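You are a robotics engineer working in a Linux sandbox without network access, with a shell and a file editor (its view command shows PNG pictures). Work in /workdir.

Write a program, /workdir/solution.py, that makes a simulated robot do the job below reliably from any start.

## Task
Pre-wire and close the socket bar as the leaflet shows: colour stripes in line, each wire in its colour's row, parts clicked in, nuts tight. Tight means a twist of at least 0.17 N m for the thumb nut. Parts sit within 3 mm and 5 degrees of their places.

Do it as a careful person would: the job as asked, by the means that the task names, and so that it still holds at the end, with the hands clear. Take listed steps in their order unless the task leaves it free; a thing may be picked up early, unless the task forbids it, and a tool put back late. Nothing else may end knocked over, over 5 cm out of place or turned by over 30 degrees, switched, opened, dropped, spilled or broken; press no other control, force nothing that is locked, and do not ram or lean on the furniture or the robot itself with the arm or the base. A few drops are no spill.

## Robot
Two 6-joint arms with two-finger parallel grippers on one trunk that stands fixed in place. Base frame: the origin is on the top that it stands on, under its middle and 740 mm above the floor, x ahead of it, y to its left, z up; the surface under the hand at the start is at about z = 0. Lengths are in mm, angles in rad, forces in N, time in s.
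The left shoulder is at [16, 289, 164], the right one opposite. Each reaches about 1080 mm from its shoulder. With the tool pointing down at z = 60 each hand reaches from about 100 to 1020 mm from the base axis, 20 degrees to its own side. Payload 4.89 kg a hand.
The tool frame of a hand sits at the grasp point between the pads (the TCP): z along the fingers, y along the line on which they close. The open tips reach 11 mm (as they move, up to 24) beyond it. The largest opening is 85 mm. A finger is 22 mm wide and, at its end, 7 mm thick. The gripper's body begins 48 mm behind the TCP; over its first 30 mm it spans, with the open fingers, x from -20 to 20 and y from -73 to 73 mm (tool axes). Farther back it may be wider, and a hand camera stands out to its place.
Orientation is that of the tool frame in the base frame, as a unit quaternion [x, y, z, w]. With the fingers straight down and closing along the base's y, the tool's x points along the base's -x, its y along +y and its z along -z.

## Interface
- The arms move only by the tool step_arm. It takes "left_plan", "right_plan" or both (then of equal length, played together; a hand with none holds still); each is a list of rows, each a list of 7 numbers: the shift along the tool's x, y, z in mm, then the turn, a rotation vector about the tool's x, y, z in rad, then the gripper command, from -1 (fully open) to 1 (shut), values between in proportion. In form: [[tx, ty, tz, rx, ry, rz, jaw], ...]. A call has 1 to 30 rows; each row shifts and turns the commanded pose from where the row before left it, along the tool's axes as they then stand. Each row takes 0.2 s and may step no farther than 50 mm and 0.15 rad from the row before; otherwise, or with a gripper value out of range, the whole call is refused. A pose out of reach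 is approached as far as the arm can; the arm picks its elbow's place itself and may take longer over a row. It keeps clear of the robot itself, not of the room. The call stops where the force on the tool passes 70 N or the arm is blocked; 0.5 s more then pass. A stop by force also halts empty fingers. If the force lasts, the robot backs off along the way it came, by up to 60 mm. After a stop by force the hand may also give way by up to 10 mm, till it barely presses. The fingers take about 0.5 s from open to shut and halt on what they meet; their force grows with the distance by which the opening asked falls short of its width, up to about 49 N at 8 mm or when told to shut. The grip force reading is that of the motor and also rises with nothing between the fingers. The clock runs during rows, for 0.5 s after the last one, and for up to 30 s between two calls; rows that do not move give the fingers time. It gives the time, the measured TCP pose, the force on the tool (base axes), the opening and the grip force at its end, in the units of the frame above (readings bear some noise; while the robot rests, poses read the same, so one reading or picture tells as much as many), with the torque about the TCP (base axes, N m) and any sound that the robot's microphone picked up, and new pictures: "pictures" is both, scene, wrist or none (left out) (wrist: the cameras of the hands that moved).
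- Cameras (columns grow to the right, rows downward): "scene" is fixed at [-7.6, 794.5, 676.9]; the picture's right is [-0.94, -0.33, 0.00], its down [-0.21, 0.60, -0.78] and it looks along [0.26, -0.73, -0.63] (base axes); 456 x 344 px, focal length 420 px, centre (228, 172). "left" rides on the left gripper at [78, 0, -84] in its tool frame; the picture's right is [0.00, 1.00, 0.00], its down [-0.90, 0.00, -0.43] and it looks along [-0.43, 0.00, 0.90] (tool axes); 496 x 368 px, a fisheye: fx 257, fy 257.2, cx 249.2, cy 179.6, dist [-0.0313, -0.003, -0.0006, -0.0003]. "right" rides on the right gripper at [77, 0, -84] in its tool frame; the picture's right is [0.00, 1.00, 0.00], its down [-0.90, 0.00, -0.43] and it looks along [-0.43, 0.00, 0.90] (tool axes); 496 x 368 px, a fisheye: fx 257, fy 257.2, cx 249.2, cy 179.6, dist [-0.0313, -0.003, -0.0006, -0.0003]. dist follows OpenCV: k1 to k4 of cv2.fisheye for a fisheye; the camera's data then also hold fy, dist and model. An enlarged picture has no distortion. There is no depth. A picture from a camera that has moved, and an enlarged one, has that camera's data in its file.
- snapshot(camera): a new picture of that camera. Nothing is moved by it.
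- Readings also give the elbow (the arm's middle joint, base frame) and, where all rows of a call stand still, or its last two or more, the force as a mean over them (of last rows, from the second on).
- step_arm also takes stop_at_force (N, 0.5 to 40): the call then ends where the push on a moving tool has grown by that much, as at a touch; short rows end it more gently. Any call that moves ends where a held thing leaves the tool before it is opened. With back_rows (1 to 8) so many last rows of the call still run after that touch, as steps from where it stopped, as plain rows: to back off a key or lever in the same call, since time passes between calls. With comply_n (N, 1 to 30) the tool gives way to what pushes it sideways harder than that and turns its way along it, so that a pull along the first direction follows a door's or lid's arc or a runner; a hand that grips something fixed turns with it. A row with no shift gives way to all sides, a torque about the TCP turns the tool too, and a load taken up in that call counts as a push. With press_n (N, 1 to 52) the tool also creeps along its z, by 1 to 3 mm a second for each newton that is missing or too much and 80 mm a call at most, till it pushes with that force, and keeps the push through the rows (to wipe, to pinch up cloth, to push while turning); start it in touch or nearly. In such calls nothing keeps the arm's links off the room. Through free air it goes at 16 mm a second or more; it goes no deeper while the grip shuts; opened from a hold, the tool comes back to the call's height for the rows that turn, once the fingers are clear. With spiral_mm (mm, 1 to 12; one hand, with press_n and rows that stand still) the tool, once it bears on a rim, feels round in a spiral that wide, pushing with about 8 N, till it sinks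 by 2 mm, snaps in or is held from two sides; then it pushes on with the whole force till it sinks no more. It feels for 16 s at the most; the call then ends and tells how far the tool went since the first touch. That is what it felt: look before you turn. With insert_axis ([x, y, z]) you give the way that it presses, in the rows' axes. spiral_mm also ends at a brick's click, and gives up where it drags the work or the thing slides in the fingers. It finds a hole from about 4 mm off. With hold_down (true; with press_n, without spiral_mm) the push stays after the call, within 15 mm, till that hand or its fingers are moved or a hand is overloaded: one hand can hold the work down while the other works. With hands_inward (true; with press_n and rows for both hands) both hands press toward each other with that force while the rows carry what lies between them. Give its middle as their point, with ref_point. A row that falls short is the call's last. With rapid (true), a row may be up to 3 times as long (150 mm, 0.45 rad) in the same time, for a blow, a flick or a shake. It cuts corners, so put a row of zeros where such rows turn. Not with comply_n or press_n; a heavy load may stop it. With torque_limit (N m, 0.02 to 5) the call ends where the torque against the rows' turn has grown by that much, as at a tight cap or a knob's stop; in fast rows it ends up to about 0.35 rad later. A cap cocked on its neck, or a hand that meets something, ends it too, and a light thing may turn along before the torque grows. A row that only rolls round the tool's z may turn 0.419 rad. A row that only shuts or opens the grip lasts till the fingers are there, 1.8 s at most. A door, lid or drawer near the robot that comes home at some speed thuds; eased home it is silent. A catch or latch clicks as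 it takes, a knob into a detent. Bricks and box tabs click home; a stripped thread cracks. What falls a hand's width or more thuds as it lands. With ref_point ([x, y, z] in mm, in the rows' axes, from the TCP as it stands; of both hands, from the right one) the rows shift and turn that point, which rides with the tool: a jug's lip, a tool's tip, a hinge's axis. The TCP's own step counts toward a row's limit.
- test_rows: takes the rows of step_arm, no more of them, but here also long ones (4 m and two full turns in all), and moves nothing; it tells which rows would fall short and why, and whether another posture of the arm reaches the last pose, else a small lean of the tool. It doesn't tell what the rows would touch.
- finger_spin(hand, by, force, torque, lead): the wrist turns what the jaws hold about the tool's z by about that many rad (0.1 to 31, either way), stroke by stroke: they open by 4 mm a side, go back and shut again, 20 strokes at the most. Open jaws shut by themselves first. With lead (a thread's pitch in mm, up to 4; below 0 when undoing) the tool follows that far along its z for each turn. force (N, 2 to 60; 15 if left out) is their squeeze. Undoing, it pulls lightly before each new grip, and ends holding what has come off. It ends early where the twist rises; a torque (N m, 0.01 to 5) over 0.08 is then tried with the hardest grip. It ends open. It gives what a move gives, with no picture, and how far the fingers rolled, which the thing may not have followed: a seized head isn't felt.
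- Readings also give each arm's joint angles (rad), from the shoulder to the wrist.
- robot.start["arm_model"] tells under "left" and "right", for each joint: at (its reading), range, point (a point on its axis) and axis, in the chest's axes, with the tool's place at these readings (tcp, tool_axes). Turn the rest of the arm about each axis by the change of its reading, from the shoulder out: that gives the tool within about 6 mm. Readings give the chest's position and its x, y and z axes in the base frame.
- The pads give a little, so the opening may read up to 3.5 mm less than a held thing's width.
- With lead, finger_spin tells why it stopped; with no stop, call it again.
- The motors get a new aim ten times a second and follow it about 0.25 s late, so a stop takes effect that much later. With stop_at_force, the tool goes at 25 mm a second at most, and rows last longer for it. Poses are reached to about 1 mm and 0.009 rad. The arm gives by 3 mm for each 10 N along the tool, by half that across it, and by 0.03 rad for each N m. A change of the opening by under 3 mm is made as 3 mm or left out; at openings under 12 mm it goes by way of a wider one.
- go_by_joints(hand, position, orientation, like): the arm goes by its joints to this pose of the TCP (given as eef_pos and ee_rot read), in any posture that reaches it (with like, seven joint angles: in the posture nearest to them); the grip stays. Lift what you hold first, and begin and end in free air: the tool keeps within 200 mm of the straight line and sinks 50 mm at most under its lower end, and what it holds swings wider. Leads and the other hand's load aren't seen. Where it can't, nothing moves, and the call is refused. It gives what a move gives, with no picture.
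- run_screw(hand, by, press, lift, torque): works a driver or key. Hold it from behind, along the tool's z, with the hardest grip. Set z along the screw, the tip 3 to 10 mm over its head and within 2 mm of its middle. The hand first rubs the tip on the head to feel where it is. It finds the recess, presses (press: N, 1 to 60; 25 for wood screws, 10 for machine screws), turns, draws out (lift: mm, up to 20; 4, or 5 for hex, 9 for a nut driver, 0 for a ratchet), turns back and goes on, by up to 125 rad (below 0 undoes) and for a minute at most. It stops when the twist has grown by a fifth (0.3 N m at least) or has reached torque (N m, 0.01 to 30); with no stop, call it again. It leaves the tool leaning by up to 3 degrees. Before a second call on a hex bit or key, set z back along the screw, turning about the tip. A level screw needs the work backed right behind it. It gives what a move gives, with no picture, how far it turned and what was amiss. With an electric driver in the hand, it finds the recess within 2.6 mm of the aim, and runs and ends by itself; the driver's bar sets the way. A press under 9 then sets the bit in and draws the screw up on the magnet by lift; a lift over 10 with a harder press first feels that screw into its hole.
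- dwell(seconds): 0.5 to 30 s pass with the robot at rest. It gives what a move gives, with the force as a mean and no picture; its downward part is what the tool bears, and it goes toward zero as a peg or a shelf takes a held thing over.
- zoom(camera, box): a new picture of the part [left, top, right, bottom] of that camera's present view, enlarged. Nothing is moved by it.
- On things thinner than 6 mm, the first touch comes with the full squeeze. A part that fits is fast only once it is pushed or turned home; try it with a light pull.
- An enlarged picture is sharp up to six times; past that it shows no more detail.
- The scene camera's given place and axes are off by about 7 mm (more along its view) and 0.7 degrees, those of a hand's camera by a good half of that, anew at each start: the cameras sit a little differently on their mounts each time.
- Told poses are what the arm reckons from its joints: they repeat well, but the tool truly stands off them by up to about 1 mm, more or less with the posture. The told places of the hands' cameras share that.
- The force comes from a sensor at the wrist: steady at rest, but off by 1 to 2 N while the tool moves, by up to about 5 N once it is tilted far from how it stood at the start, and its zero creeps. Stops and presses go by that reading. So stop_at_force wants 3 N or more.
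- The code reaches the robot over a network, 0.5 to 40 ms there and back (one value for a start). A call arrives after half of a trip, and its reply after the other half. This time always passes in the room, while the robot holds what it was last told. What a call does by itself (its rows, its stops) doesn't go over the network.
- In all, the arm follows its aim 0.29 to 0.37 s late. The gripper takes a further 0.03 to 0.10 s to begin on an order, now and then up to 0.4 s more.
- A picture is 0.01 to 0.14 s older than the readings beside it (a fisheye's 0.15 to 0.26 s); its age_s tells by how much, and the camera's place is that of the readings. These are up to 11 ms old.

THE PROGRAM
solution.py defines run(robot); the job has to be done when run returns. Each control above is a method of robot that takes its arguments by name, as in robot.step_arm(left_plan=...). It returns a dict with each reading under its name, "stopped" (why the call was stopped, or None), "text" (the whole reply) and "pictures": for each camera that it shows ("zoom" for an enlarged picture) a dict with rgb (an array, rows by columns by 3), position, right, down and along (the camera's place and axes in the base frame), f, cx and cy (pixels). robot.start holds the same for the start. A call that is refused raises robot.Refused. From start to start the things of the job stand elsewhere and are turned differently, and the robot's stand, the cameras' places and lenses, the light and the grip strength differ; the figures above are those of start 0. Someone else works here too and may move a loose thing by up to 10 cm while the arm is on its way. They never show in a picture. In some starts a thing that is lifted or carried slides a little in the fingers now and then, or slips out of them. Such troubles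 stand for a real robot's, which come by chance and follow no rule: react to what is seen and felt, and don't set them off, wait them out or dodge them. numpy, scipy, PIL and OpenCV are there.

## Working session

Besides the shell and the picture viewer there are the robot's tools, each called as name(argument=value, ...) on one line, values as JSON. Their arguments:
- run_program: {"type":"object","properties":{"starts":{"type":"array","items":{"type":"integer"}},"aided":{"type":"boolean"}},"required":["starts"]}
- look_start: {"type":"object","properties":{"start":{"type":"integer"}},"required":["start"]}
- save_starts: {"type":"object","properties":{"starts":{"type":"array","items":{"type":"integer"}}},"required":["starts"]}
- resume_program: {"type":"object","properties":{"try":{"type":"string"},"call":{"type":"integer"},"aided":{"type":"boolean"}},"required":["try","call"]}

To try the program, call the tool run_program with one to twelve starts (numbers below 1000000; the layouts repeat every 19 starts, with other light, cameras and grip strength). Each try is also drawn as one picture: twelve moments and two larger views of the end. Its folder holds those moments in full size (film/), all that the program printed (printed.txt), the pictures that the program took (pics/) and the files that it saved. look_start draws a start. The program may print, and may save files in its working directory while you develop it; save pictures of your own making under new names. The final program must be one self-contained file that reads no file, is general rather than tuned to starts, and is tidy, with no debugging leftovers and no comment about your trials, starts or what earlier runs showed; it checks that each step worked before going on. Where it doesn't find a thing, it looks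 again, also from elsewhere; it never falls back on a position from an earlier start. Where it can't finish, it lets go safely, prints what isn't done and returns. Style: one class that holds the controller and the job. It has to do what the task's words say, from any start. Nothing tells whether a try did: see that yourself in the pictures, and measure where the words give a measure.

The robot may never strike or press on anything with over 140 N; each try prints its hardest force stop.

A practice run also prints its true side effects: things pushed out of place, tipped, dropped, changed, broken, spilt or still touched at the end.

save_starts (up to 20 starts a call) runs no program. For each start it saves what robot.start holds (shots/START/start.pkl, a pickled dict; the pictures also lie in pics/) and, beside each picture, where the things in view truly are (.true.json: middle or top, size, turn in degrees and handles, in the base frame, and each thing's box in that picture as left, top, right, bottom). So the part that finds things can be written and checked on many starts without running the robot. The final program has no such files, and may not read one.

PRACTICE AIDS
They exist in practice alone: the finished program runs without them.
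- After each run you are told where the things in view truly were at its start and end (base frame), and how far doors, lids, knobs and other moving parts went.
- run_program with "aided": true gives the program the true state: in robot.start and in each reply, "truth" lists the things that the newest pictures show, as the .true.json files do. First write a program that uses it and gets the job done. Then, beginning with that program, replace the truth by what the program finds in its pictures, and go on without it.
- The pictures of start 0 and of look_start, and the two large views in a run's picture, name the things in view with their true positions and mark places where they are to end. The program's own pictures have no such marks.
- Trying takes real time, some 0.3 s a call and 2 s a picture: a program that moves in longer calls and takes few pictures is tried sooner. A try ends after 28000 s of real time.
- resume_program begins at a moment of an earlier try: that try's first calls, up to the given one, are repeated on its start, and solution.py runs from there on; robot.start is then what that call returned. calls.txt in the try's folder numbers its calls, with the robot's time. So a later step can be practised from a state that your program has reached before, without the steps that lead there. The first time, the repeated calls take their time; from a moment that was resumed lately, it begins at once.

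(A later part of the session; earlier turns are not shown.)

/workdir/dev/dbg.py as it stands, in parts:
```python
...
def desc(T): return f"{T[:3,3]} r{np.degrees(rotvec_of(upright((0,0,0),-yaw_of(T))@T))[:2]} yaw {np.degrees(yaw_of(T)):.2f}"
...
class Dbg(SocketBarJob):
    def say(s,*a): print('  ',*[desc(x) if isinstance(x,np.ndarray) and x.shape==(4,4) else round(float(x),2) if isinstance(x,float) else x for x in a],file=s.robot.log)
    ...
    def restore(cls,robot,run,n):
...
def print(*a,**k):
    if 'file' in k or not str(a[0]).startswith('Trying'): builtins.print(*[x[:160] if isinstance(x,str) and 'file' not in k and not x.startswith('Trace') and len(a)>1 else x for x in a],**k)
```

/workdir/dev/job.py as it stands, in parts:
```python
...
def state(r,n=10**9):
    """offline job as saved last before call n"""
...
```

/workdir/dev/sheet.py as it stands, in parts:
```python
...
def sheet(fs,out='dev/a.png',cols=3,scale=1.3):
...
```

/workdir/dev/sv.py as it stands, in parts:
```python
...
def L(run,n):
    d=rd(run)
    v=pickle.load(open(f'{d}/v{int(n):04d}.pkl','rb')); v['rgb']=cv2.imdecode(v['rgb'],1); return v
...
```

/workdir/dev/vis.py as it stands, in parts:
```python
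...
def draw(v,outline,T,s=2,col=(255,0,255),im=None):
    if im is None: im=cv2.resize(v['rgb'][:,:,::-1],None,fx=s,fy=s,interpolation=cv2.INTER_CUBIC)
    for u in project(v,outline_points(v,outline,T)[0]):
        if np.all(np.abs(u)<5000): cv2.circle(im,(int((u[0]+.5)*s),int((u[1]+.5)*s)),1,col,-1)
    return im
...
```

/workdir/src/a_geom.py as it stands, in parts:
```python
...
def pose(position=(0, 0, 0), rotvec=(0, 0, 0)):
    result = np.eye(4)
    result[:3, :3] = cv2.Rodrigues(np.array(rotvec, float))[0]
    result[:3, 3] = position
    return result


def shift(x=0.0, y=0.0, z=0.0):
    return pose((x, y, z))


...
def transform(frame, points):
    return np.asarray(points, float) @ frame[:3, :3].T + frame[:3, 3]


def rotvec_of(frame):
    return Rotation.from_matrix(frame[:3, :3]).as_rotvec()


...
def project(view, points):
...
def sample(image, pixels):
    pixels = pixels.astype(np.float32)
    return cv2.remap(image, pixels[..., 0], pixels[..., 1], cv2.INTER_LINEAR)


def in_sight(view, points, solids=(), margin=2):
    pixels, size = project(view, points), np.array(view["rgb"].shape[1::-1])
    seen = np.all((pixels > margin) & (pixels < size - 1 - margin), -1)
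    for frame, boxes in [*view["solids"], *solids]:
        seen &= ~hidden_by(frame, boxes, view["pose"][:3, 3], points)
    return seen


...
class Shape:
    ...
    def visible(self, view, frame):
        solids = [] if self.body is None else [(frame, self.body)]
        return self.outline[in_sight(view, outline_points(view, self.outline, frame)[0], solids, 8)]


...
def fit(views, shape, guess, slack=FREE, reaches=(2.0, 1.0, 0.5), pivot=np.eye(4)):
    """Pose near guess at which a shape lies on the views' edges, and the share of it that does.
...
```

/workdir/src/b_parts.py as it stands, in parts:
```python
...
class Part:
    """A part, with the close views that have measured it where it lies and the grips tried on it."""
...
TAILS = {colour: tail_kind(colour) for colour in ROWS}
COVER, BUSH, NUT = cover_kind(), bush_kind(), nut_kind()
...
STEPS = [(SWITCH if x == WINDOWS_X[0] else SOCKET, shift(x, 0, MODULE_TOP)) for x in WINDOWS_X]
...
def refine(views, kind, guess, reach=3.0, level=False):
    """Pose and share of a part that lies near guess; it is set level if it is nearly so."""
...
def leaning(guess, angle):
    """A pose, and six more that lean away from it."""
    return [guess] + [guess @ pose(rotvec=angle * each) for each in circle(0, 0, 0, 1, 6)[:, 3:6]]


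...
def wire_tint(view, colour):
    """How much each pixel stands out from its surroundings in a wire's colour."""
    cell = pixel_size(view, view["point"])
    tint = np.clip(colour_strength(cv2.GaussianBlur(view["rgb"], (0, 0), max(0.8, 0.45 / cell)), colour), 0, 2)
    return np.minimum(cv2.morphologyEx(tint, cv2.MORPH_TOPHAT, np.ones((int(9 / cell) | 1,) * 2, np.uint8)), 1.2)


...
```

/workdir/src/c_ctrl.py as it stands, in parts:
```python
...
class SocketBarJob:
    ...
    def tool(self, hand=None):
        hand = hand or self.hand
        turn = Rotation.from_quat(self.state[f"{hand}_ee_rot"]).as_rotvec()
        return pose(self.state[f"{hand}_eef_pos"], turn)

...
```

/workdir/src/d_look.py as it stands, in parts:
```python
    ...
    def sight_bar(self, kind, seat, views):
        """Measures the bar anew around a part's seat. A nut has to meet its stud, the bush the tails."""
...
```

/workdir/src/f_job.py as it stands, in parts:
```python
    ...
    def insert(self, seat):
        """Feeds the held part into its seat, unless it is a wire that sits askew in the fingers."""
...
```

```bash
cd /workdir && grep -v "view" runs/047_start10/log.txt | sed -n 12,62p | cut -c1-170
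```

```text
#310 488s step l [277.2, -132.1, 103.1] y0.2 t4.2 F[-0.5, -1.1, -0.3] o27.6 g46.0  
#311 491s step l [301.5, 21.1, 101.0] y0.0 t0.3 F[-0.1, -0.5, 0.2] o26.4 g45.6  
   bar [ 0.05  0.44 -0.  ] r[0. 0.] yaw -0.07 0.99
   held [ 0.17 -0.15  0.09] r[-0.    0.14] yaw 17.69 0.99
#314 494s step l [280.5, -131.9, 83.6] y17.9 t0.2 F[-0.8, -0.2, 0.8] o26.4 g46.6  
   held [-0.01 -0.13 -0.09] r[0.03 0.16] yaw 0.65 1.0
#316 496s step l [280.8, -132.2, 63.0] y18.4 t0.4 F[0.0, -0.7, 0.2] o26.4 g45.5 {'stop_at_force': 10} 
#317 500s step l [280.8, -131.7, 48.2] y18.4 t0.6 F[0.2, -0.2, 0.9] o26.4 g45.9 {'stop_at_force': 4} stopped in row 18 (left hand): the force on the tool changed by as mu
   setdown -0.43
#318 501s step l [280.8, -131.7, 48.2] y18.4 t0.6 F[0.4, -0.2, 0.6] o26.4 g45.8  
#319 502s step l [280.8, -131.7, 48.3] y18.4 t1.1 F[-0.2, -0.1, 0.2] o35.9 g0.2  
#320 503s step l [280.7, -132.8, 103.4] y18.4 t1.1 F[-0.5, -0.4, -0.3] o35.9 g0.1  
   plan green link left last True cost 2.94 w 27.3 lean 0.0 0.0 roll 0 [-0.    0.   36.51] [-48.    0.    4.9] r[0. 0.] yaw 0.00
#324 509s step l [285.7, -135.7, 150.0] y-74.2 t0.3 F[-0.2, -0.5, 0.1] o38.8 g0.1  
   inspect green link [ 279.48 -131.52    8.75] r[ 6.83 -0.02] yaw 90.22 0.93 d 1.17
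   plan green link left last True cost 3.74 w 27.3 lean 0.12 0.0 roll 0 [-0.    0.   39.81] [-48.    0.    4.9] r[0. 0.] yaw 0.00
#328 515s step l [283.9, -130.3, 103.2] y0.2 t6.7 F[-0.6, -0.4, -0.2] o38.8 g0.0  
   locate green link [ 280.27 -132.2     8.91] r[ 5.31 -0.01] yaw 89.96 0.99 d 1.05 misfit 0.0
#330 516s step l [283.6, -132.3, 78.8] y-0.4 t5.2 F[0.1, -0.2, 0.2] o38.8 g0.0  
#331 518s step l [284.1, -132.8, 48.5] y0.2 t5.2 F[-0.3, -0.6, 0.2] o38.8 g0.0 {'stop_at_force': 10} 
#332 519s step l [284.2, -132.6, 48.7] y0.2 t5.5 F[-0.3, 0.1, 0.6] o27.6 g46.1  
#333 521s step l [285.4, -132.3, 103.8] y0.2 t5.5 F[-0.6, -1.0, -0.6] o27.6 g45.6  
#334 523s step l [301.1, 21.4, 100.4] y-0.0 t0.3 F[-0.4, -0.4, 0.3] o27.6 g45.4  
   bar [-0.17 -0.05 -0.01] r[0. 0.] yaw -0.03 1.0
   held [ 0.02 -0.14  0.36] r[-0.02 -0.  ] yaw 0.45 0.99
#337 525s step l [301.2, 21.2, 79.9] y-0.0 t0.3 F[-0.1, 0.2, 0.3] o27.6 g46.3  
   entry [0.08 0.26] [-0.23 -0.07 -0.27]
#338 527s step l [301.3, 21.1, 67.0] y0.3 t0.1 F[-1.1, -0.1, 5.7] o27.6 g46.3 {'stop_at_force': 11} 
   lowered 0.93 off [0.02 0.31]
#339 528s step l [301.0, 21.0, 65.9] y0.3 t0.1 F[-2.2, 0.9, 19.0] o27.6 g45.7   heard: snap
#340 529s step l [301.0, 20.9, 65.9] y0.3 t0.1 F[-0.6, -0.5, 1.2] o27.6 g45.4  
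#341 530s step l [301.0, 20.9, 65.8] y0.3 t0.1 F[-0.4, -0.6, 0.3] o35.1 g0.0  
#342 532s step l [301.3, 21.1, 120.4] y0.3 t0.1 F[0.2, -0.2, -0.8] o35.1 g0.0  
   released -0.17 clicked True
   SAVED at call 342
   ===== 9 red link
   plan red link left last True cost 3.03 w 27.3 lean 0.0 0.0 roll 0 [-0.    0.   36.51] [48.  15.   4.9] r[0. 0.] yaw 0.00
#346 538s step l [239.8, -189.5, 149.6] y-74.1 t0.3 F[-0.3, -0.5, -0.6] o38.0 g0.1  
   inspect red link [ 236.26 -185.44    8.65] r[-3.64 -0.01] yaw 90.31 0.92 d 1.51
   plan red link left last True cost 3.45 w 27.3 lean 0.06 0.0 roll 0 [-0.    0.   39.81] [48.  15.   4.9] r[0. 0.] yaw 0.00
#350 543s step l [233.6, -185.5, 103.3] y0.2 t3.6 F[-0.3, 0.1, 0.1] o38.0 g0.1  
   locate red link [ 236.34 -186.17    8.77] r[-3.78 -0.03] yaw 90.19 0.96 d 0.75 misfit 0.0
#352 544s step l [233.4, -185.8, 78.2] y0.2 t3.8 F[0.1, -0.7, -0.3] o38.0 g0.1  
#353 546s step l [234.3, -186.6, 48.4] y0.2 t3.9 F[-0.3, -0.4, 0.2] o38.0 g0.0 {'stop_at_force': 10} 
#354 547s step l [234.3, -186.5, 48.4] y0.2 t3.9 F[0.0, 0.2, 0.2] o27.6 g45.5  
#355 549s step l [232.6, -186.6, 104.0] y0.2 t3.9 F[-0.5, -0.3, -0.7] o27.6 g46.1  
#356 553s step l [286.7, 117.5, 100.1] y-0.0 t0.4 F[-0.1, -0.7, 0.1] o27.6 g45.4  
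   bar [ 0.02  0.2  -0.01] r[0. 0.] yaw -0.00 0.99
   held [ 0.   -0.37  0.32] r[-0.    0.09] yaw -0.10 0.98
#359 554s step l [286.4, 116.3, 80.1] y-0.5 t0.2 F[-0.1, 0.1, 0.1] o27.6 g45.2  
   entry [-0.28 -0.5 ] [ 0.06  0.21 -0.25]
```

```bash
cd /workdir && grep -B1 -E "===== (13|16|17)" runs/046_start1/log.txt; cat > dev/t9.py <<'EOF'

class Popper(Dbg):
    done=False
    def move(s,*path,**k):
        r=super().move(*path,**k)
        if s.held and s.held.kind is BUSH and k.get('stop_at_force')==11 and not s.done and (s.tool()@s.held.pose)[2,3]<95:
            s.done=True; here=s.aim[s.hand]
            for d in (1.5,2,2.5,3,3.5,4,5):
                super().move(shift(*(d*s.bar[:3,1]))@here)
                if s.popped: break
            super().move(here); s.say('NOTE popped',s.popped,d)
        return r
def run(robot):
    j=Popper.restore(robot,'46.1',CALLNO); del STEPS[18:]
    try: j.run()
    except Exception: j.say(traceback.format_exc()); print(traceback.format_exc()[-600:])
EOF
n=$(grep -B1 "===== 17" runs/046_start1/log.txt | head -1 | awk '{print $4}'); sed -i "s/CALLNO/$n/" dev/t9.py; ./mk t9; echo $n
```

```text
   SAVED at call 423
   ===== 13 green tail
--
   SAVED at call 507
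   ===== 16 back cover
--
   SAVED at call 537
   ===== 17 cable bush
537
```

resume_program(try="046_start1", call=537)

```text
start 1: the program ran to its end; ended at 938 s after 53 calls; force stops 0; side effects: none; picture: runs/048_start1/film.png
truly, at the start (base frame, mm): back cover middle [440.0, -110.0, 28.0], turned -89.0 degrees; switch module middle [230.0, 13.0, 21.0], turned -180.0 degrees; socket module middle [248.0, 172.0, 21.0], turned -72.0 degrees; socket module middle [141.0, 270.0, 13.0], turned -42.0 degrees; socket module middle [346.0, 49.0, 21.0], turned -171.0 degrees; green link wire middle [280.0, -332.0, 24.0], turned -90.0 degrees; green link wire middle [280.0, -386.0, 24.0], turned -90.0 degrees; green link wire middle [280.0, -440.0, 24.0], turned -90.0 degrees; blue link wire middle [325.0, -332.0, 24.0], turned -90.0 degrees; blue link wire middle [325.0, -386.0, 24.0], turned -90.0 degrees; blue link wire middle [325.0, -440.0, 24.0], turned -90.0 degrees; red link wire middle [235.0, -332.0, 24.0], turned -90.0 degrees; red link wire middle [235.0, -386.0, 24.0], turned -90.0 degrees; red link wire middle [235.0, -440.0, 24.0], turned -90.0 degrees; red tail wire middle [233.0, -480.0, 45.0], turned -90.0 degrees; green tail wire middle [278.0, -480.0, 45.0], turned -90.0 degrees
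truly, at the end (base frame, mm): back cover middle [300.0, -131.0, 41.0], turned -90.0 degrees; switch module middle [301.0, -58.0, 22.0], turned -90.0 degrees; socket module middle [300.0, -154.0, 22.0], turned -90.0 degrees; socket module middle [300.0, -202.0, 22.0], turned -90.0 degrees; green link wire middle [300.0, -178.0, 41.0], turned -90.0 degrees; green link wire middle [300.0, -130.0, 41.0], turned -90.0 degrees; green link wire middle [300.0, -82.0, 41.0], turned -90.0 degrees; blue link wire middle [315.0, -130.0, 41.0], turned -90.0 degrees; blue link wire middle [315.0, -82.0, 41.0], turned -90.0 degrees; blue link wire middle [315.0, -178.0, 41.0], turned -90.0 degrees; red link wire middle [285.0, -178.0, 41.0], turned 90.0 degrees; red link wire middle [285.0, -82.0, 41.0], turned 90.0 degrees; red link wire middle [285.0, -130.0, 41.0], turned -90.0 degrees; red tail wire middle [286.0, -46.0, 63.0], turned 46.0 degrees; green tail wire middle [301.0, -46.0, 63.0], turned -45.0 degrees; blue tail wire middle [316.0, -46.0, 63.0], turned -44.0 degrees
The socket bar is assembled.
```

```bash
cd /workdir && sed -n 18,100p runs/048_start1/log.txt | cut -c1-190
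```

```text
   view 554
   bar [0.16 0.64 0.16] r[0. 0.] yaw -0.06 1.0
   guide [-0.14 -0.15  0.  ] r[0. 0.] yaw 0.00 1.0
#555 857s step r [300.7, -46.2, 140.8] y89.8 t0.5 F[0.3, 0.1, 0.4] o49.9 g38.8  
   view 556
   held [-0.09  0.12  0.47] r[0.03 0.01] yaw -0.14 0.97
#557 859s step r [300.8, -46.2, 133.7] y89.4 t0.2 F[0.2, -0.8, 0.5] o49.9 g38.8  
   entry [ 0.15 -0.24] [ 0.    0.12 -0.22]
#558 860s step r [301.2, -45.6, 120.2] y89.4 t0.2 F[0.3, -0.4, 0.6] o49.9 g38.5 {'stop_at_force': 11} 
   entry [0.55 0.36] [ 0.    0.12 -0.22]
#559 862s step r [300.5, -46.6, 105.6] y89.9 t0.4 F[0.1, -0.9, 0.4] o49.9 g39.0 {'stop_at_force': 11} 
#560 863s step r [298.2, -46.4, 105.7] y89.9 t0.3 F[0.5, -0.4, -0.2] o49.9 g38.0   heard: pop
#561 864s step r [300.2, -46.4, 105.7] y89.9 t0.4 F[-0.1, -0.7, -0.2] o49.9 g39.1  
   NOTE popped True 1.5
   entry [-0.49 -0.48] [-0.16  0.28  0.35]
#562 866s step r [300.3, -46.4, 89.5] y89.4 t0.3 F[-0.2, -0.9, 6.1] o49.9 g38.9 {'stop_at_force': 11} 
   lowered 0.64 off [-0.23 -0.46]
#563 867s step r [300.3, -46.4, 89.6] y89.4 t0.3 F[0.1, -0.5, 1.5] o49.9 g38.5  
#564 868s step r [300.3, -46.4, 89.5] y89.4 t0.3 F[0.2, -0.4, 0.7] o58.9 g0.1  
#565 869s step r [299.7, -46.6, 144.2] y89.4 t0.4 F[0.2, -0.4, -0.7] o58.9 g0.1  
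   released 0.74 clicked False
#566 872s step r [300.5, -45.8, 140.7] y89.8 t0.2 F[0.6, -0.7, -0.1] o38.9 g0.0  
#567 874s step r [300.5, -45.7, 106.7] y89.8 t0.0 F[0.0, -0.2, 0.3] o38.9 g0.0  
#568 877s step r [300.0, -46.5, 95.2] y89.8 t0.2 F[-1.0, -2.4, 22.0] o35.6 g3.3   heard: snap
   pressed -0.07 True
#569 878s step r [299.9, -46.8, 125.1] y89.8 t0.0 F[0.1, -0.5, -0.5] o38.9 g0.1  stopped in row 4 (right hand): the held thing left the tool; the commanded pose is now the measured one
#571 885s step r [287.0, -5.0, 204.2] y-80.6 t14.3 F[0.6, -1.0, 0.2] o38.9 g0.1  
   view 572
#574 891s step r [271.7, -77.3, 203.8] y39.7 t14.2 F[1.0, 0.0, 0.1] o38.9 g0.1  
   view 575
#577 896s step r [341.6, -54.3, 203.5] y160.2 t14.3 F[-1.3, -0.1, -0.7] o38.9 g0.1  
   view 578
   wirecheck green tail [0.17 1.2  0.  ] r[1.35 0.05] yaw 0.00 0.71
   wirecheck red tail [0.59 1.68 0.  ] r[ 1.8  -1.11] yaw -0.02 0.72
   wirecheck blue tail [ 0.2  -0.11  0.01] r[-5.86 -0.1 ] yaw 0.01 0.58
   SAVED at call 578
   ===== 17 blue tail
   plan blue tail right last True cost 10.83 w 3.3 lean 0.1 0.0 roll 0 [ 0.   -7.5  77.82] [ 84.  -15.    4.9] r[0. 0.] yaw 0.00
#581 925s step r [315.6, -45.8, 159.8] y-0.1 t5.7 F[0.7, -0.8, 0.7] o14.7 g0.1  
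   view 582
   locate blue tail [314.68 -45.3   25.98] r[-4.77 -0.1 ] yaw 89.79 0.75 d 1.08 misfit 1.13
#583 926s step r [315.8, -45.8, 134.0] y-0.1 t4.7 F[0.5, -0.7, 0.6] o14.7 g0.0  
#584 928s step r [315.7, -45.3, 104.0] y-0.6 t4.7 F[0.8, -0.2, 0.8] o14.7 g0.0 {'stop_at_force': 10} 
#585 929s step r [315.7, -45.3, 104.1] y-0.6 t4.7 F[1.0, 0.1, 1.1] o3.7 g33.5  
#586 931s step r [323.1, -46.0, 104.1] y-0.1 t0.4 F[-1.9, -0.3, -0.1] o3.7 g34.3   heard: snap
#587 932s step r [323.1, -46.0, 104.1] y-0.1 t0.4 F[-0.7, -0.3, -0.1] o3.7 g34.2  
#588 933s step r [323.1, -46.0, 104.1] y-0.1 t0.4 F[-0.6, -0.3, -0.3] o12.9 g0.0  
#589 934s step r [322.6, -46.1, 159.1] y-0.1 t0.4 F[-0.1, -0.7, -0.3] o12.9 g0.1  
   released 0.39 clicked True
#590 938s step r [293.0, -308.9, 349.3] y-5.5 t0.2 F[-0.4, 0.2, 0.5] o84.9 g0.0  
```

```bash
cd /workdir && cat > dev/y.py <<'EOF'
import sys,time; sys.path.insert(0,'dev')
from job import *
r='48.1'; j=state(r,540); V=[L(r,n) for n in (572,575,578)]; j.bar=V[0]['bar']; j.fitted.append(Part(*STEPS[17]))
lids = [(j.bar @ part.pose, part.kind.extent[None]) for part in j.fitted if part.kind in (COVER, BUSH)]
V=[{**view, "solids": view["solids"] + lids} for view in V]; ims=[]
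for part in j.fitted:
    if part.kind in TAILS.values():
        R=[refine(V, part.kind, g, 2.0) for g in leaning(j.bar@part.pose,.09)]
        for F,sh in R: print(part.kind.name,desc(inv(j.bar@part.pose)@F),round(sh,2))
        F=max(R,key=lambda r:r[1])[0]
        ims+=[draw(v,part.kind.shape.visible(v,F),F,s=1) for v in V]
sheet([im[60:-100,80:-80] for im in ims],cols=3,scale=1.3)
EOF
python3 dev/y.py
```

```text
green tail [0.17 1.2  0.  ] yaw 0.00 tilt 1.35 0.71
green tail [ 0.98  0.49 -0.1 ] yaw -0.07 tilt 3.35 0.62
green tail [ 0.14  0.4  -0.04] yaw -0.02 tilt 2.89 0.49
green tail [-2.44 -0.44 -0.17] yaw 0.02 tilt 2.80 0.48
green tail [2.58 1.26 0.26] yaw -0.25 tilt 8.08 0.58
green tail [ 0.39 -2.03 -0.18] yaw 0.10 tilt 3.67 0.67
green tail [-0.35 -0.74 -0.01] yaw 0.08 tilt 5.37 0.57
red tail [0.59 1.68 0.  ] yaw -0.02 tilt 2.11 0.72
red tail [ 0.41  0.57 -0.06] yaw -0.13 tilt 5.57 0.32
red tail [ 0.04 -0.41  0.04] yaw -0.02 tilt 3.28 0.58
red tail [-1.01  1.7  -0.15] yaw 0.02 tilt 1.11 0.54
red tail [0.3  0.64 0.05] yaw -0.14 tilt 5.85 0.45
red tail [-1.89  0.24  0.03] yaw 0.18 tilt 4.58 0.43
red tail [ 0.24 -1.85 -0.1 ] yaw 0.07 tilt 4.33 0.46
blue tail [-0.71 -2.17  0.  ] yaw -0.06 tilt 4.04 0.46
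blue tail [ 0.91 -0.19 -0.06] yaw -0.07 tilt 4.21 0.43
blue tail [ 0.2  -0.11  0.01] yaw 0.01 tilt 5.86 0.58
blue tail [0.12 0.04 0.01] yaw 0.09 tilt 5.02 0.56
blue tail [-0.35 -0.01 -0.03] yaw -0.03 tilt 4.99 0.25
blue tail [ 0.17 -0.61 -0.06] yaw -0.09 tilt 6.32 0.29
blue tail [-0.81 -0.5   0.04] yaw 0.11 tilt 4.73 0.53
```

View /workdir/dev/a.png

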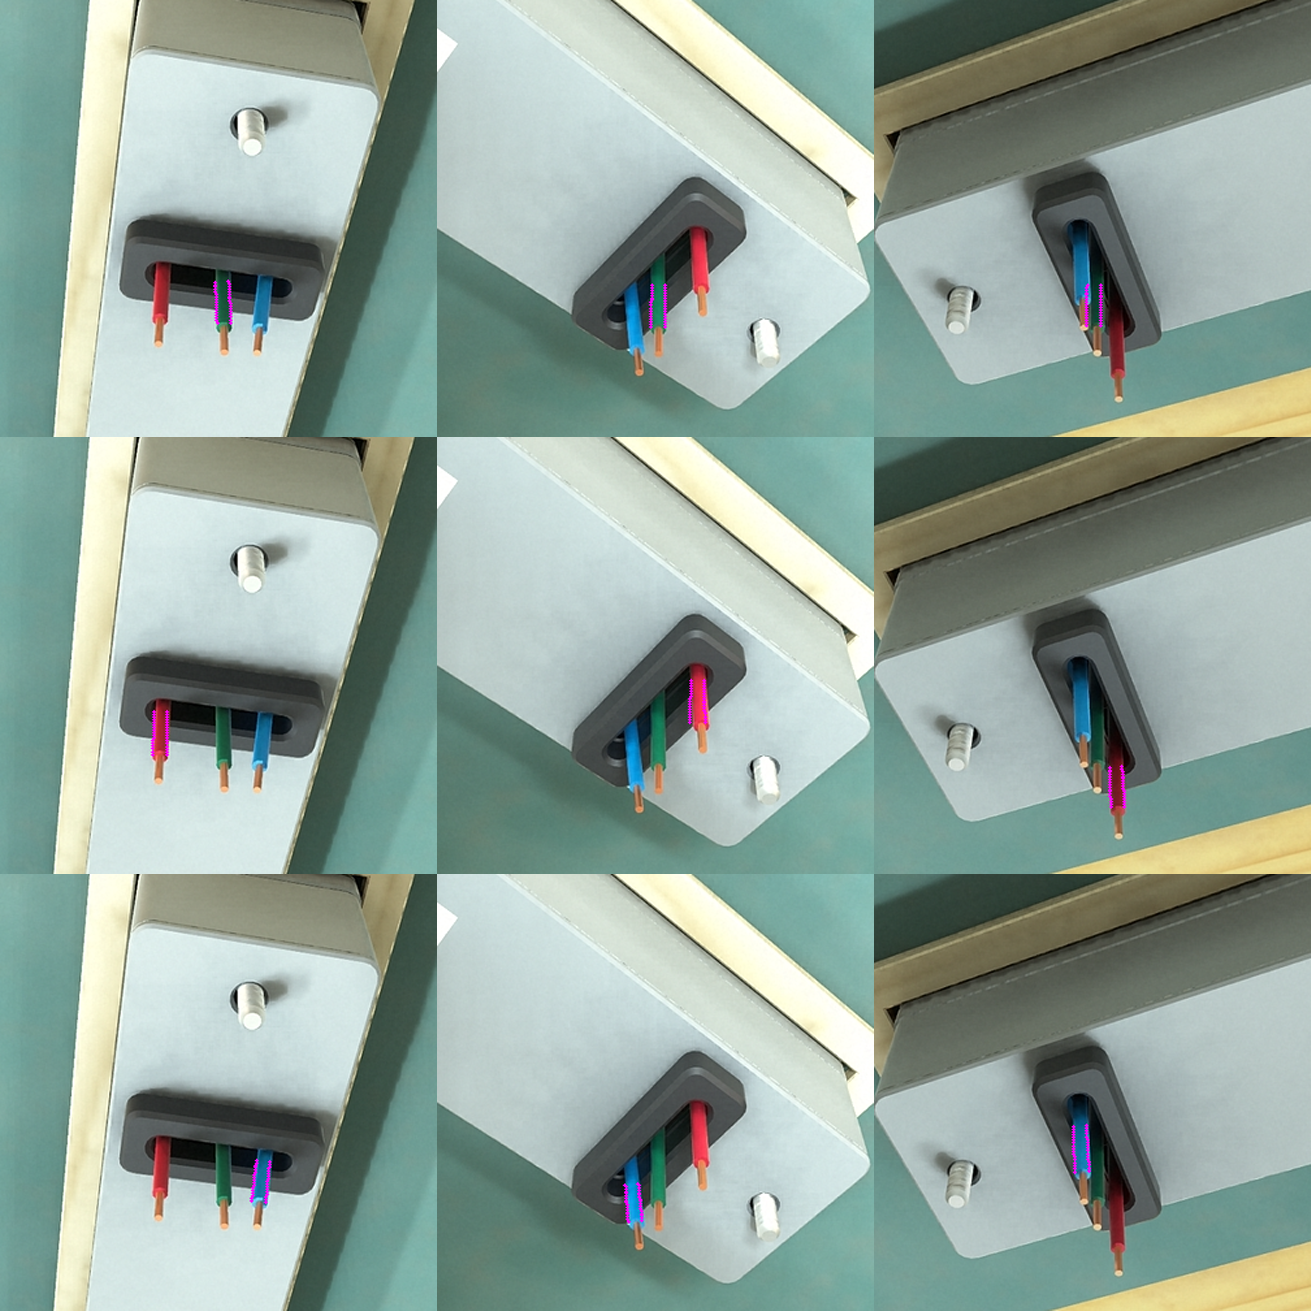

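```bash
cd /workdir && cat > dev/y.py <<'EOF'
import sys,time; sys.path.insert(0,'dev')
from job import *
r='48.1'; j=state(r,540); V=[L(r,n) for n in (572,575,578)]; j.bar=V[0]['bar']; j.fitted.append(Part(*STEPS[17])); j.quiet=False
lids = [(j.bar @ part.pose, part.kind.extent[None]) for part in j.fitted if part.kind in (COVER, BUSH)]
V0=V; V=[{**view, "solids": view["solids"] + lids} for view in V]; ims=[]
for again in (0,1):
  if again: j.sight_bar(COVER,STEPS[17][1],V0)
  for part in j.fitted:
    if part.kind in TAILS.values():
        R=[fit(V, part.kind.shape, g, (0.05,0.05,0,*part.kind.slack[3:5],0)) for g in leaning(j.bar@part.pose,.07)]
        print(part.kind.name,*[f'{np.degrees(rotvec_of(inv(j.bar)@F))[:2].round(1)} {sh:.2f}' for F,sh in R])
EOF
python3 dev/y.py
```

```text
green tail [0.2 0.3] 0.71 [-0.8  4.3] 0.64 [-1.9 -0.2] 0.47 [-4.7 -3.7] 0.60 [ 0.8 -2.7] 0.67 [5.  1.6] 0.55 [3.1 2.8] 0.58
red tail [-0.1 -0.4] 0.61 [-2.1  2.6] 0.38 [-2.8  0.3] 0.59 [-1.8 -2. ] 0.41 [ 0.6 -3. ] 0.59 [ 2.5 -1.3] 0.65 [3.  3.4] 0.37
blue tail [-1.6  1.3] 0.45 [-1.8  4.6] 0.37 [-5.8  0.1] 0.58 [-2.7 -4.3] 0.55 [ 2.6 -3.2] 0.27 [ 4.5 -1. ] 0.26 [1.1 3.8] 0.50
bar [-0.86  0.26  0.16] yaw 0.02 tilt 0.00 0.8779174147217235
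green tail [0.4 1.1] 0.72 [-0.1  3.4] 0.60 [-0.5  0.3] 0.59 [-1.  -3.7] 0.51 [ 1.7 -5.1] 0.59 [ 2.  -0.6] 0.51 [3.2 3.6] 0.55
red tail [0.1 0.4] 0.64 [-2.   3.3] 0.42 [-2.4  1.2] 0.54 [-1.6 -1.2] 0.48 [ 0.8 -2. ] 0.67 [ 2.7 -0.4] 0.66 [0.2 0.4] 0.67
blue tail [-0.3 -1.4] 0.34 [-2.2  4.9] 0.40 [-5.5  1. ] 0.59 [-2.5 -3.2] 0.59 [ 2.  -2.1] 0.25 [3.1 0.4] 0.27 [1.4 4.7] 0.56
```

```bash
cd /workdir && for f in $(grep -l "pop" runs/0[34]*/log.txt); do awk -v f=$f '/=====/{s=$2" "$3" "$4} /heard.*pop/{print f, s, substr($0,1,150)}' $f; done
```

```text
runs/030_start0/log.txt 17 cable bush #416 687s step l [299.7, 57.4, 97.5] y0.0 t0.4 F[0.2, 2.4, 3.4] o10.0 g49.6 {'stop_at_force': 11} stopped in row 15 (left hand): the force on the tool
runs/033_start6/log.txt 14 red tail #355 588s step l [287.4, 202.7, 93.3] y-0.3 t0.8 F[0.7, 3.4, 8.3] o3.7 g41.9 {'press_n': 9, 'spiral_mm': 3, 'insert_axis': [-0.0006161664093873834, -0
runs/033_start6/log.txt 17 cable bush #421 721s step l [302.5, 204.9, 89.6] y-0.5 t0.4 F[-1.2, -0.5, 4.2] o18.7 g46.5 {'stop_at_force': 11}  heard: pop
runs/035_start14/log.txt 17 cable bush #408 689s step l [302.3, 153.8, 95.1] y-0.2 t0.3 F[0.8, -1.3, 1.7] o18.9 g41.8 {'stop_at_force': 11} stopped in row 16 (left hand): the force on the t
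runs/035_start15/log.txt 17 cable bush #410 684s step l [301.0, 55.4, 92.0] y0.2 t0.5 F[0.7, 0.1, 4.7] o18.8 g46.7 {'stop_at_force': 11}  heard: pop
runs/035_start17/log.txt 17 cable bush #455 696s step l [298.8, 154.1, 91.2] y-0.1 t0.4 F[-0.6, 0.4, 0.5] o18.8 g44.0 {'stop_at_force': 11}  heard: pop
runs/035_start18/log.txt 17 cable bush #549 945s step l [300.7, 54.1, 92.5] y-0.6 t0.3 F[-2.0, 1.4, 5.6] o18.8 g42.9 {'stop_at_force': 11}  heard: pop
runs/036_start15/log.txt 17 cable bush #420 698s step l [300.7, 55.6, 136.5] y0.7 t0.4 F[1.2, -0.7, -0.6] o9.2 g0.1   heard: pop
runs/044_start16/log.txt 17 cable bush #536 876s step l [302.0, 53.1, 93.2] y-4.0 t0.8 F[-0.6, 0.2, 0.9] o18.8 g49.8 {'stop_at_force': 11} stopped in row 16 (left hand): the force on the to
runs/044_start6/log.txt 14 red tail #464 749s step l [287.4, 204.5, 96.5] y-0.1 t0.8 F[1.0, -2.1, 1.8] o3.7 g42.0 {'press_n': 20, 'spiral_mm': 3, 'insert_axis': [-0.00566174383891334, -0
runs/044_start9/log.txt 17 cable bush #512 813s step l [301.9, 154.6, 89.4] y-0.1 t0.3 F[-7.2, 4.2, 40.5] o18.9 g41.1   heard: pop
runs/046_start16/log.txt 17 cable bush #572 933s step l [298.4, 54.9, 125.5] y-90.2 t0.3 F[1.1, -0.3, -1.2] o38.9 g0.0  stopped in row 4 (left hand): the held thing left the tool; the comma
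runs/048_start1/log.txt 17 cable bush #560 863s step r [298.2, -46.4, 105.7] y89.9 t0.3 F[0.5, -0.4, -0.2] o49.9 g38.0   heard: pop
```

```bash
cd /workdir && grep -A60 "===== 17" runs/046_start16/log.txt | grep -v "view " | cut -c1-250 | head -44; echo; grep -A42 "===== 17" runs/044_start16/log.txt | grep -v "view " | cut -c1-250 | sed -n 11,26p
```

```text
   ===== 17 cable bush
   plan cable bush left last True cost 1.32 w 19 lean 0.0 0.0 roll 0 [-0.  -0.  18.9] [84.   0.  51.6] r[0. 0.] yaw 180.00
#545 890s step l [476.6, 181.8, 137.7] y-79.1 t0.2 F[0.3, -1.6, -0.1] o30.0 g0.1  
   inspect cable bush [471.57 185.55  22.09] r[0. 0.] yaw -93.88 1.0 d 1.53
   plan cable bush left last True cost 1.32 w 19 lean 0.0 0.0 roll 0 [-0.  -0.  18.9] [84.   0.  51.6] r[0. 0.] yaw 180.00
#549 895s step l [471.2, 185.5, 96.1] y-3.7 t0.3 F[0.6, -1.1, 1.0] o30.0 g0.1  
   locate cable bush [471.49 185.18  21.04] r[0. 0.] yaw -93.89 1.0 d 1.13 misfit 0.05
#551 896s step l [471.8, 185.5, 69.7] y-4.2 t0.2 F[0.0, -0.2, 0.9] o30.0 g0.0  
#552 898s step l [471.4, 185.3, 39.8] y-3.7 t0.2 F[0.1, -0.5, 0.3] o30.0 g0.1 {'stop_at_force': 10} 
#553 899s step l [471.4, 185.3, 39.8] y-3.7 t0.2 F[-0.1, -0.5, 0.7] o18.8 g49.9  
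#554 901s step l [471.4, 185.2, 95.4] y-3.7 t0.2 F[0.8, -0.7, -0.5] o18.8 g49.8  
#555 905s step l [260.9, 104.3, 143.9] y-0.3 t0.5 F[0.8, -0.4, -0.5] o18.8 g50.0  
#557 908s step l [260.0, 4.1, 142.9] y-0.3 t0.4 F[-0.2, -0.9, -0.6] o18.8 g49.9  
   bar [-0.15  0.9  -0.62] r[0. 0.] yaw 0.05 0.99
   guide [ 0.31 -0.47  0.  ] r[0. 0.] yaw -0.00 1.0
#559 910s step l [299.5, 54.0, 142.9] y-0.3 t0.4 F[-0.3, -0.9, -0.7] o18.8 g49.6  
   held [ 0.17  0.21 -0.37] r[ 0.   -0.15] yaw 0.05 0.95
#561 912s step l [300.7, 54.0, 134.6] y0.2 t0.4 F[0.8, -0.2, 0.2] o18.8 g49.9  
   entry [ 0.51 -0.07] [-0.27  0.17  0.37]
#562 914s step l [300.0, 54.2, 121.3] y-0.2 t0.4 F[0.8, 0.2, 0.3] o18.8 g49.6 {'stop_at_force': 11} 
   entry [-0.19  0.13] [-0.27  0.16 -0.08]
#563 916s step l [300.1, 54.1, 107.6] y-0.2 t0.4 F[0.8, -0.4, 0.3] o18.8 g49.7 {'stop_at_force': 11} 
   entry [0.09 0.07] [-0.16 -0.41 -0.08]
#564 918s step l [300.5, 53.5, 91.9] y-0.2 t0.3 F[-0.7, 0.0, 7.7] o18.8 g49.9 {'stop_at_force': 11} 
   lowered 1.81 off [ 0.31 -0.38]
#565 919s step l [300.5, 53.5, 92.1] y-0.3 t0.4 F[0.2, -0.6, 1.1] o18.8 g49.9  
#566 919s step l [300.5, 53.4, 92.1] y-0.3 t0.8 F[0.4, -1.2, -0.2] o27.6 g0.0  
#567 921s step l [300.6, 53.5, 146.8] y-0.2 t0.8 F[0.0, -0.4, -1.0] o27.6 g0.0  
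   released 2.02 clicked False
#568 925s step l [300.0, 54.1, 138.9] y-90.1 t0.1 F[0.2, -0.3, -0.1] o38.9 g0.2  
#569 927s step l [299.3, 54.4, 105.9] y-90.1 t0.1 F[0.2, -1.1, 0.4] o38.9 g0.1  
#570 930s step l [299.8, 55.0, 95.2] y-90.2 t0.3 F[0.1, 3.4, 23.2] o39.6 g3.6  
#571 932s step l [299.3, 54.7, 94.5] y-90.1 t0.2 F[-2.1, 4.6, 35.0] o37.2 g6.8   heard: snap
   pressed 0.29 True
#572 933s step l [298.4, 54.9, 125.5] y-90.2 t0.3 F[1.1, -0.3, -1.2] o38.9 g0.0  stopped in row 4 (left hand): the held thing left the tool; the commanded pose is now the measured one heard: pop
#574 937s step l [342.3, 65.2, 209.8] y-158.9 t14.4 F[0.8, -0.3, 0.0] o38.9 g0.1  
#577 942s step l [269.3, 86.1, 209.7] y-39.1 t14.4 F[1.4, 0.1, -0.4] o38.9 g0.0  
#580 948s step l [288.9, 12.1, 209.8] y81.6 t14.4 F[0.3, -1.1, 0.1] o38.9 g0.1  
   wirecheck green tail [-1.26  0.31  0.  ] r[0.33 0.78] yaw 0.00 0.83
   wirecheck red tail [0.43 1.07 0.  ] r[ 0.94 -0.43] yaw -0.00 0.74
   wirecheck blue tail [-1.4   0.83 -0.07] r[-4.62  1.98] yaw -0.17 0.67
   SAVED at call 581
   ===== 17 blue tail
   plan blue tail left last True cost 10.34 w 3.3 lean 0.09 0.0 roll 0 [ 0.   -7.5  77.82] [ 84.  -15.    4.9] r[0. 0.] yaw 0.00

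#528 861s step l [471.8, 186.2, 95.4] y-8.0 t0.9 F[0.7, -0.3, -0.7] o19.2 g50.8  
#529 865s step l [256.6, 120.9, 143.6] y-4.5 t0.8 F[1.0, -0.9, 0.1] o19.2 g49.9  
#531 868s step l [251.5, 8.3, 145.1] y-4.5 t0.8 F[0.0, -0.8, -0.2] o18.8 g49.9  
   bar [ 0.8  -0.76 -0.46] r[0. 0.] yaw -0.03 0.98
   guide [0.17 0.68 0.  ] r[0. 0.] yaw -0.00 1.0
#533 871s step l [302.1, 52.6, 142.9] y-4.5 t0.8 F[-0.1, -0.7, -0.4] o18.8 g49.5  
   held [-0.22  0.23  0.01] r[-0.01 -0.04] yaw 0.19 0.93
#535 872s step l [302.0, 53.2, 135.4] y-4.0 t0.8 F[-0.4, -0.5, -0.2] o18.8 g50.0  
   entry [ 0.46 -0.9 ]
#536 876s step l [302.0, 53.1, 93.2] y-4.0 t0.8 F[-0.6, 0.2, 0.9] o18.8 g49.8 {'stop_at_force': 11} stopped in row 16 (left hand): the force on the tool changed by as much as was asked; the commanded pose now lies on the row's line, as far along as t
   lowered 2.64 off [ 0.46 -1.  ]
#537 878s step l [301.7, 53.2, 92.6] y-3.7 t0.7 F[-6.2, 6.7, 24.6] o18.8 g49.5  
#538 879s step l [302.1, 53.1, 92.0] y-3.7 t0.8 F[-6.0, 5.2, 30.7] o18.8 g49.6  
#539 880s step l [302.2, 53.1, 89.9] y-3.6 t0.9 F[-3.9, 7.1, 34.4] o19.2 g50.1  
#540 881s step l [301.7, 53.0, 90.8] y-7.5 t1.6 F[-0.2, -0.9, 3.2] o19.2 g50.0  
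#541 882s step l [301.7, 53.1, 89.8] y-7.5 t1.6 F[0.2, -0.9, 0.3] o27.6 g0.0  
```

```bash
cd /workdir && for f in runs/04[1-8]*/log.txt; do awk -v f=${f:5:11} '/=====/{s=$2" "$3} s=="17 cable" {a[NR]=$0} s=="17 cable" && /pressed/{print f; for(i=NR-4;i<NR;i++) if (a[i] ~ /^#/) print "   ", substr(a[i],1,110); getline; print "   ",substr($0,1,100), ($0 ~ /pop/ ? "POP":"")}' $f; done | sed 's/step //' | head -90
```

```text
042_start0/
    #531 796s l [299.1, 53.4, 138.1] y-90.2 t0.1 F[0.1, -0.1, -0.7] o38.8 g0.0  
    #532 797s l [299.2, 53.3, 105.1] y-90.2 t0.2 F[0.3, -0.5, -0.1] o38.8 g0.1  
    #533 801s l [300.2, 53.6, 94.3] y-90.2 t0.1 F[-2.9, 3.8, 22.7] o36.8 g4.2   heard: snap
    #534 802s l [299.0, 53.2, 120.8] y-90.2 t0.2 F[-0.2, 0.4, -0.4] o38.8 g0.1  stopped in row 3 (l 
044_start10
    #644 1024s r [302.8, 151.0, 140.6] y86.6 t0.3 F[0.2, -0.2, 0.0] o38.8 g0.0  
    #645 1026s r [302.1, 151.5, 107.2] y86.6 t0.3 F[0.0, -0.1, 0.3] o38.8 g0.0  
    #646 1029s r [302.3, 151.9, 95.7] y86.7 t0.3 F[-1.8, -3.9, 19.3] o39.5 g3.1  
    #647 1031s r [302.8, 152.2, 94.9] y86.8 t0.2 F[-3.0, -6.0, 29.2] o37.2 g6.3   heard: snap
    #648 1032s r [302.0, 151.3, 124.0] y86.7 t0.2 F[1.2, 0.6, -0.1] o38.8 g0.1  stopped in row 4 (r 
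044_start16
    #543 888s l [300.5, 54.7, 139.9] y-94.3 t1.1 F[0.3, -1.1, 0.5] o38.9 g0.1  
    #544 890s l [300.4, 54.3, 106.0] y-94.3 t1.1 F[0.6, -0.8, -0.1] o38.9 g0.1  
    #545 892s l [301.6, 54.0, 95.2] y-94.5 t1.0 F[-0.9, 5.2, 23.8] o39.6 g3.1  
    #546 894s l [301.8, 53.8, 94.7] y-94.5 t0.8 F[-3.7, 5.7, 34.6] o37.2 g8.0   heard: snap
    #547 895s l [300.3, 54.7, 126.0] y-94.5 t0.7 F[0.3, -0.5, -0.1] o38.4 g0.1  stopped in row 4 (l 
044_start2/
    #543 847s l [249.4, 104.2, 139.7] y-89.8 t0.3 F[-0.1, 0.6, 0.1] o38.8 g0.2  
    #544 849s l [249.6, 104.0, 106.7] y-89.8 t0.3 F[-0.3, 0.6, 0.2] o38.8 g0.1  
    #545 853s l [250.4, 104.1, 94.8] y-89.8 t0.3 F[-1.7, 2.9, 21.0] o36.4 g3.4   heard: snap
    #546 854s l [249.8, 104.2, 122.1] y-89.8 t0.3 F[0.5, 0.7, -0.5] o38.8 g0.0  stopped in row 3 (l 
044_start4/
    #510 777s l [300.0, 152.9, 140.0] y-90.2 t0.2 F[0.1, 0.2, -0.3] o38.9 g0.0  
    #511 779s l [298.9, 153.4, 107.2] y-90.2 t0.2 F[0.3, 0.5, 0.3] o38.9 g0.0  
    #512 783s l [299.9, 152.5, 94.6] y-90.2 t0.2 F[-1.9, 0.8, 20.8] o36.0 g3.8   heard: snap
    #513 784s l [299.5, 152.8, 125.4] y-90.2 t0.4 F[0.2, -0.1, 0.0] o38.9 g0.1  stopped in row 4 (l 
044_start9/
    #516 820s l [300.2, 154.7, 139.5] y-90.2 t0.6 F[0.6, -0.3, 0.6] o38.9 g0.0  
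    #517 822s l [299.7, 154.7, 106.6] y-90.2 t0.6 F[0.3, 0.0, 0.9] o38.9 g0.0  
    #518 826s l [300.5, 154.9, 94.7] y-90.3 t0.4 F[-3.8, 2.3, 21.8] o36.1 g4.3   heard: snap
    #519 827s l [300.2, 154.8, 125.2] y-90.3 t0.4 F[-0.4, -0.1, -0.1] o38.9 g0.0  stopped in row 4  
046_start1/
    #564 871s r [301.7, -46.3, 140.7] y89.6 t0.3 F[0.1, -0.6, 0.3] o38.9 g0.1  
    #565 872s r [301.1, -45.9, 107.3] y90.1 t0.2 F[0.1, -0.5, 0.5] o38.9 g0.1  
    #566 876s r [300.2, -46.7, 94.9] y90.2 t0.2 F[-0.9, -2.4, 19.8] o36.1 g4.0   heard: snap
    #567 877s r [300.2, -46.9, 119.8] y90.2 t0.2 F[0.3, -0.3, -0.5] o38.0 g0.1  stopped in row 3 (r 
046_start16
    #568 925s l [300.0, 54.1, 138.9] y-90.1 t0.1 F[0.2, -0.3, -0.1] o38.9 g0.2  
    #569 927s l [299.3, 54.4, 105.9] y-90.1 t0.1 F[0.2, -1.1, 0.4] o38.9 g0.1  
    #570 930s l [299.8, 55.0, 95.2] y-90.2 t0.3 F[0.1, 3.4, 23.2] o39.6 g3.6  
    #571 932s l [299.3, 54.7, 94.5] y-90.1 t0.2 F[-2.1, 4.6, 35.0] o37.2 g6.8   heard: snap
    #572 933s l [298.4, 54.9, 125.5] y-90.2 t0.3 F[1.1, -0.3, -1.2] o38.9 g0.0  stopped in row 4 (l POP
046_start6/
    #505 778s l [301.1, 204.0, 139.4] y-89.9 t0.2 F[0.1, -0.2, 0.8] o38.8 g0.1  
    #506 780s l [300.6, 204.1, 105.7] y-89.9 t0.1 F[0.2, 0.1, 0.7] o38.8 g0.0  
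    #507 783s l [300.3, 203.2, 94.6] y-89.8 t0.2 F[-4.7, 1.4, 25.1] o37.7 g8.3   heard: snap
    #508 784s l [300.2, 203.5, 121.0] y-89.8 t0.2 F[0.0, -0.7, 0.4] o38.8 g0.0  stopped in row 3 (l 
046_start7/
    #534 794s l [299.5, 52.9, 140.2] y-89.8 t0.1 F[-0.8, -0.6, 0.6] o38.7 g0.0  
    #535 796s l [299.2, 53.2, 106.4] y-89.8 t0.2 F[0.0, -0.7, 0.4] o38.7 g0.0  
    #536 799s l [299.0, 53.7, 94.7] y-89.8 t0.2 F[-3.3, 1.2, 18.9] o36.8 g3.3   heard: snap
    #537 800s l [299.0, 54.1, 118.9] y-89.8 t0.2 F[-0.5, 0.2, 0.2] o38.7 g0.1  stopped in row 3 (le 
048_start1/
    #566 872s r [300.5, -45.8, 140.7] y89.8 t0.2 F[0.6, -0.7, -0.1] o38.9 g0.0  
    #567 874s r [300.5, -45.7, 106.7] y89.8 t0.0 F[0.0, -0.2, 0.3] o38.9 g0.0  
    #568 877s r [300.0, -46.5, 95.2] y89.8 t0.2 F[-1.0, -2.4, 22.0] o35.6 g3.3   heard: snap
    #569 878s r [299.9, -46.8, 125.1] y89.8 t0.0 F[0.1, -0.5, -0.5] o38.9 g0.1  stopped in row 4 (r 
```

```bash
cd /workdir && grep -B12 wirecheck runs/046_start16/log.txt | grep view; cat > dev/y.py <<'EOF'
import sys,time; sys.path.insert(0,'dev')
from job import *
def find_lean(views, kind, place):
    leans = np.array(list(product(np.linspace(-0.15, 0.15, 61), np.linspace(-0.15, 0.15, 61), [0])))
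    points, scores = transform(place, kind.hull + kind.hull[:, 2:] * leans[:, None]), 0
    for view in views:
        tints = sample(wire_tint(view, kind.shade), project(view, points))
        scores += np.minimum(tints,CAP)[:, in_sight(view, transform(place, kind.hull))].sum(1)
    x, y, _ = leans[scores >= TH * scores.max()].mean(0)
    return place @ pose(rotvec=(-y, x, 0)), scores.max()
for r,n0,ns in (('48.1',540,(572,575,578)),('46.16',545,(575,578,581))):
  j=state(r,n0); V=[L(r,n) for n in ns]; j.bar=V[0]['bar']; j.fitted.append(Part(*STEPS[17])); j.quiet=False
  lids = [(j.bar @ part.pose, part.kind.extent[None]) for part in j.fitted if part.kind in (COVER, BUSH)]
  V0=V; V=[{**view, "solids": view["solids"] + lids} for view in V]; ims=[]
  for again in (0,1):
    if again: j.sight_bar(COVER,STEPS[17][1],V0)
    for CAP,TH in ((1.2,.9),(1.2,.8),(.8,.9)):
      print(CAP,TH,end=' ')
      for part in j.fitted:
        if part.kind in TAILS.values():
            F,s=find_lean(V,part.kind,j.bar@part.pose)
            print(part.kind.name,np.degrees(rotvec_of(inv(j.bar)@F))[:2].round(1),round(float(s),1),end='  ')
      print()
EOF
python3 dev/y.py
```

```text
   view 575
   view 578
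   view 581
1.2 0.9 green tail [-0.4 -0.9] 17.1  red tail [ 0.1 -0.4] 20.0  blue tail [-5.5  0.4] 18.2  
1.2 0.8 green tail [-0.2 -0.7] 17.1  red tail [ 0.1 -0.4] 20.0  blue tail [-5.7  0.1] 18.2  
0.8 0.9 green tail [-0.2 -0.9] 12.2  red tail [ 0.2 -0.4] 14.4  blue tail [-5.5  0.5] 12.8  
bar [-0.86  0.26  0.16] yaw 0.02 tilt 0.00 0.8779174147217235
1.2 0.9 green tail [-0.1 -0.1] 16.7  red tail [0.4 0.4] 19.7  blue tail [-5.4  1. ] 17.8  
1.2 0.8 green tail [0.  0.3] 16.7  red tail [0.3 0.4] 19.7  blue tail [-5.5  0.9] 17.8  
0.8 0.9 green tail [-0.1  0.1] 12.1  red tail [0.4 0.4] 14.1  blue tail [-5.2  1.4] 12.8  
1.2 0.9 green tail [-1.   0.3] 16.8  red tail [ 0. -0.] 21.6  blue tail [-5.4  0.7] 19.2  
1.2 0.8 green tail [-0.7  0.3] 16.8  red tail [-0.  -0.1] 21.6  blue tail [-5.4  0.8] 19.2  
0.8 0.9 green tail [-1.1  0.2] 12.4  red tail [ 0.1 -0. ] 14.4  blue tail [-5.3  1. ] 13.8  
bar [-0.23 -0.68  0.83] yaw 0.03 tilt 0.00 0.881508078994614
1.2 0.9 green tail [-1.3  0.7] 18.2  red tail [-0.6  0.1] 24.4  blue tail [-6.2  0.9] 21.5  
1.2 0.8 green tail [-1.3  0.6] 18.2  red tail [-0.6  0.1] 24.4  blue tail [-6.2  1. ] 21.5  
0.8 0.9 green tail [-1.4  0.7] 13.4  red tail [-0.5  0.2] 16.8  blue tail [-6.1  0.9] 15.2  
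```

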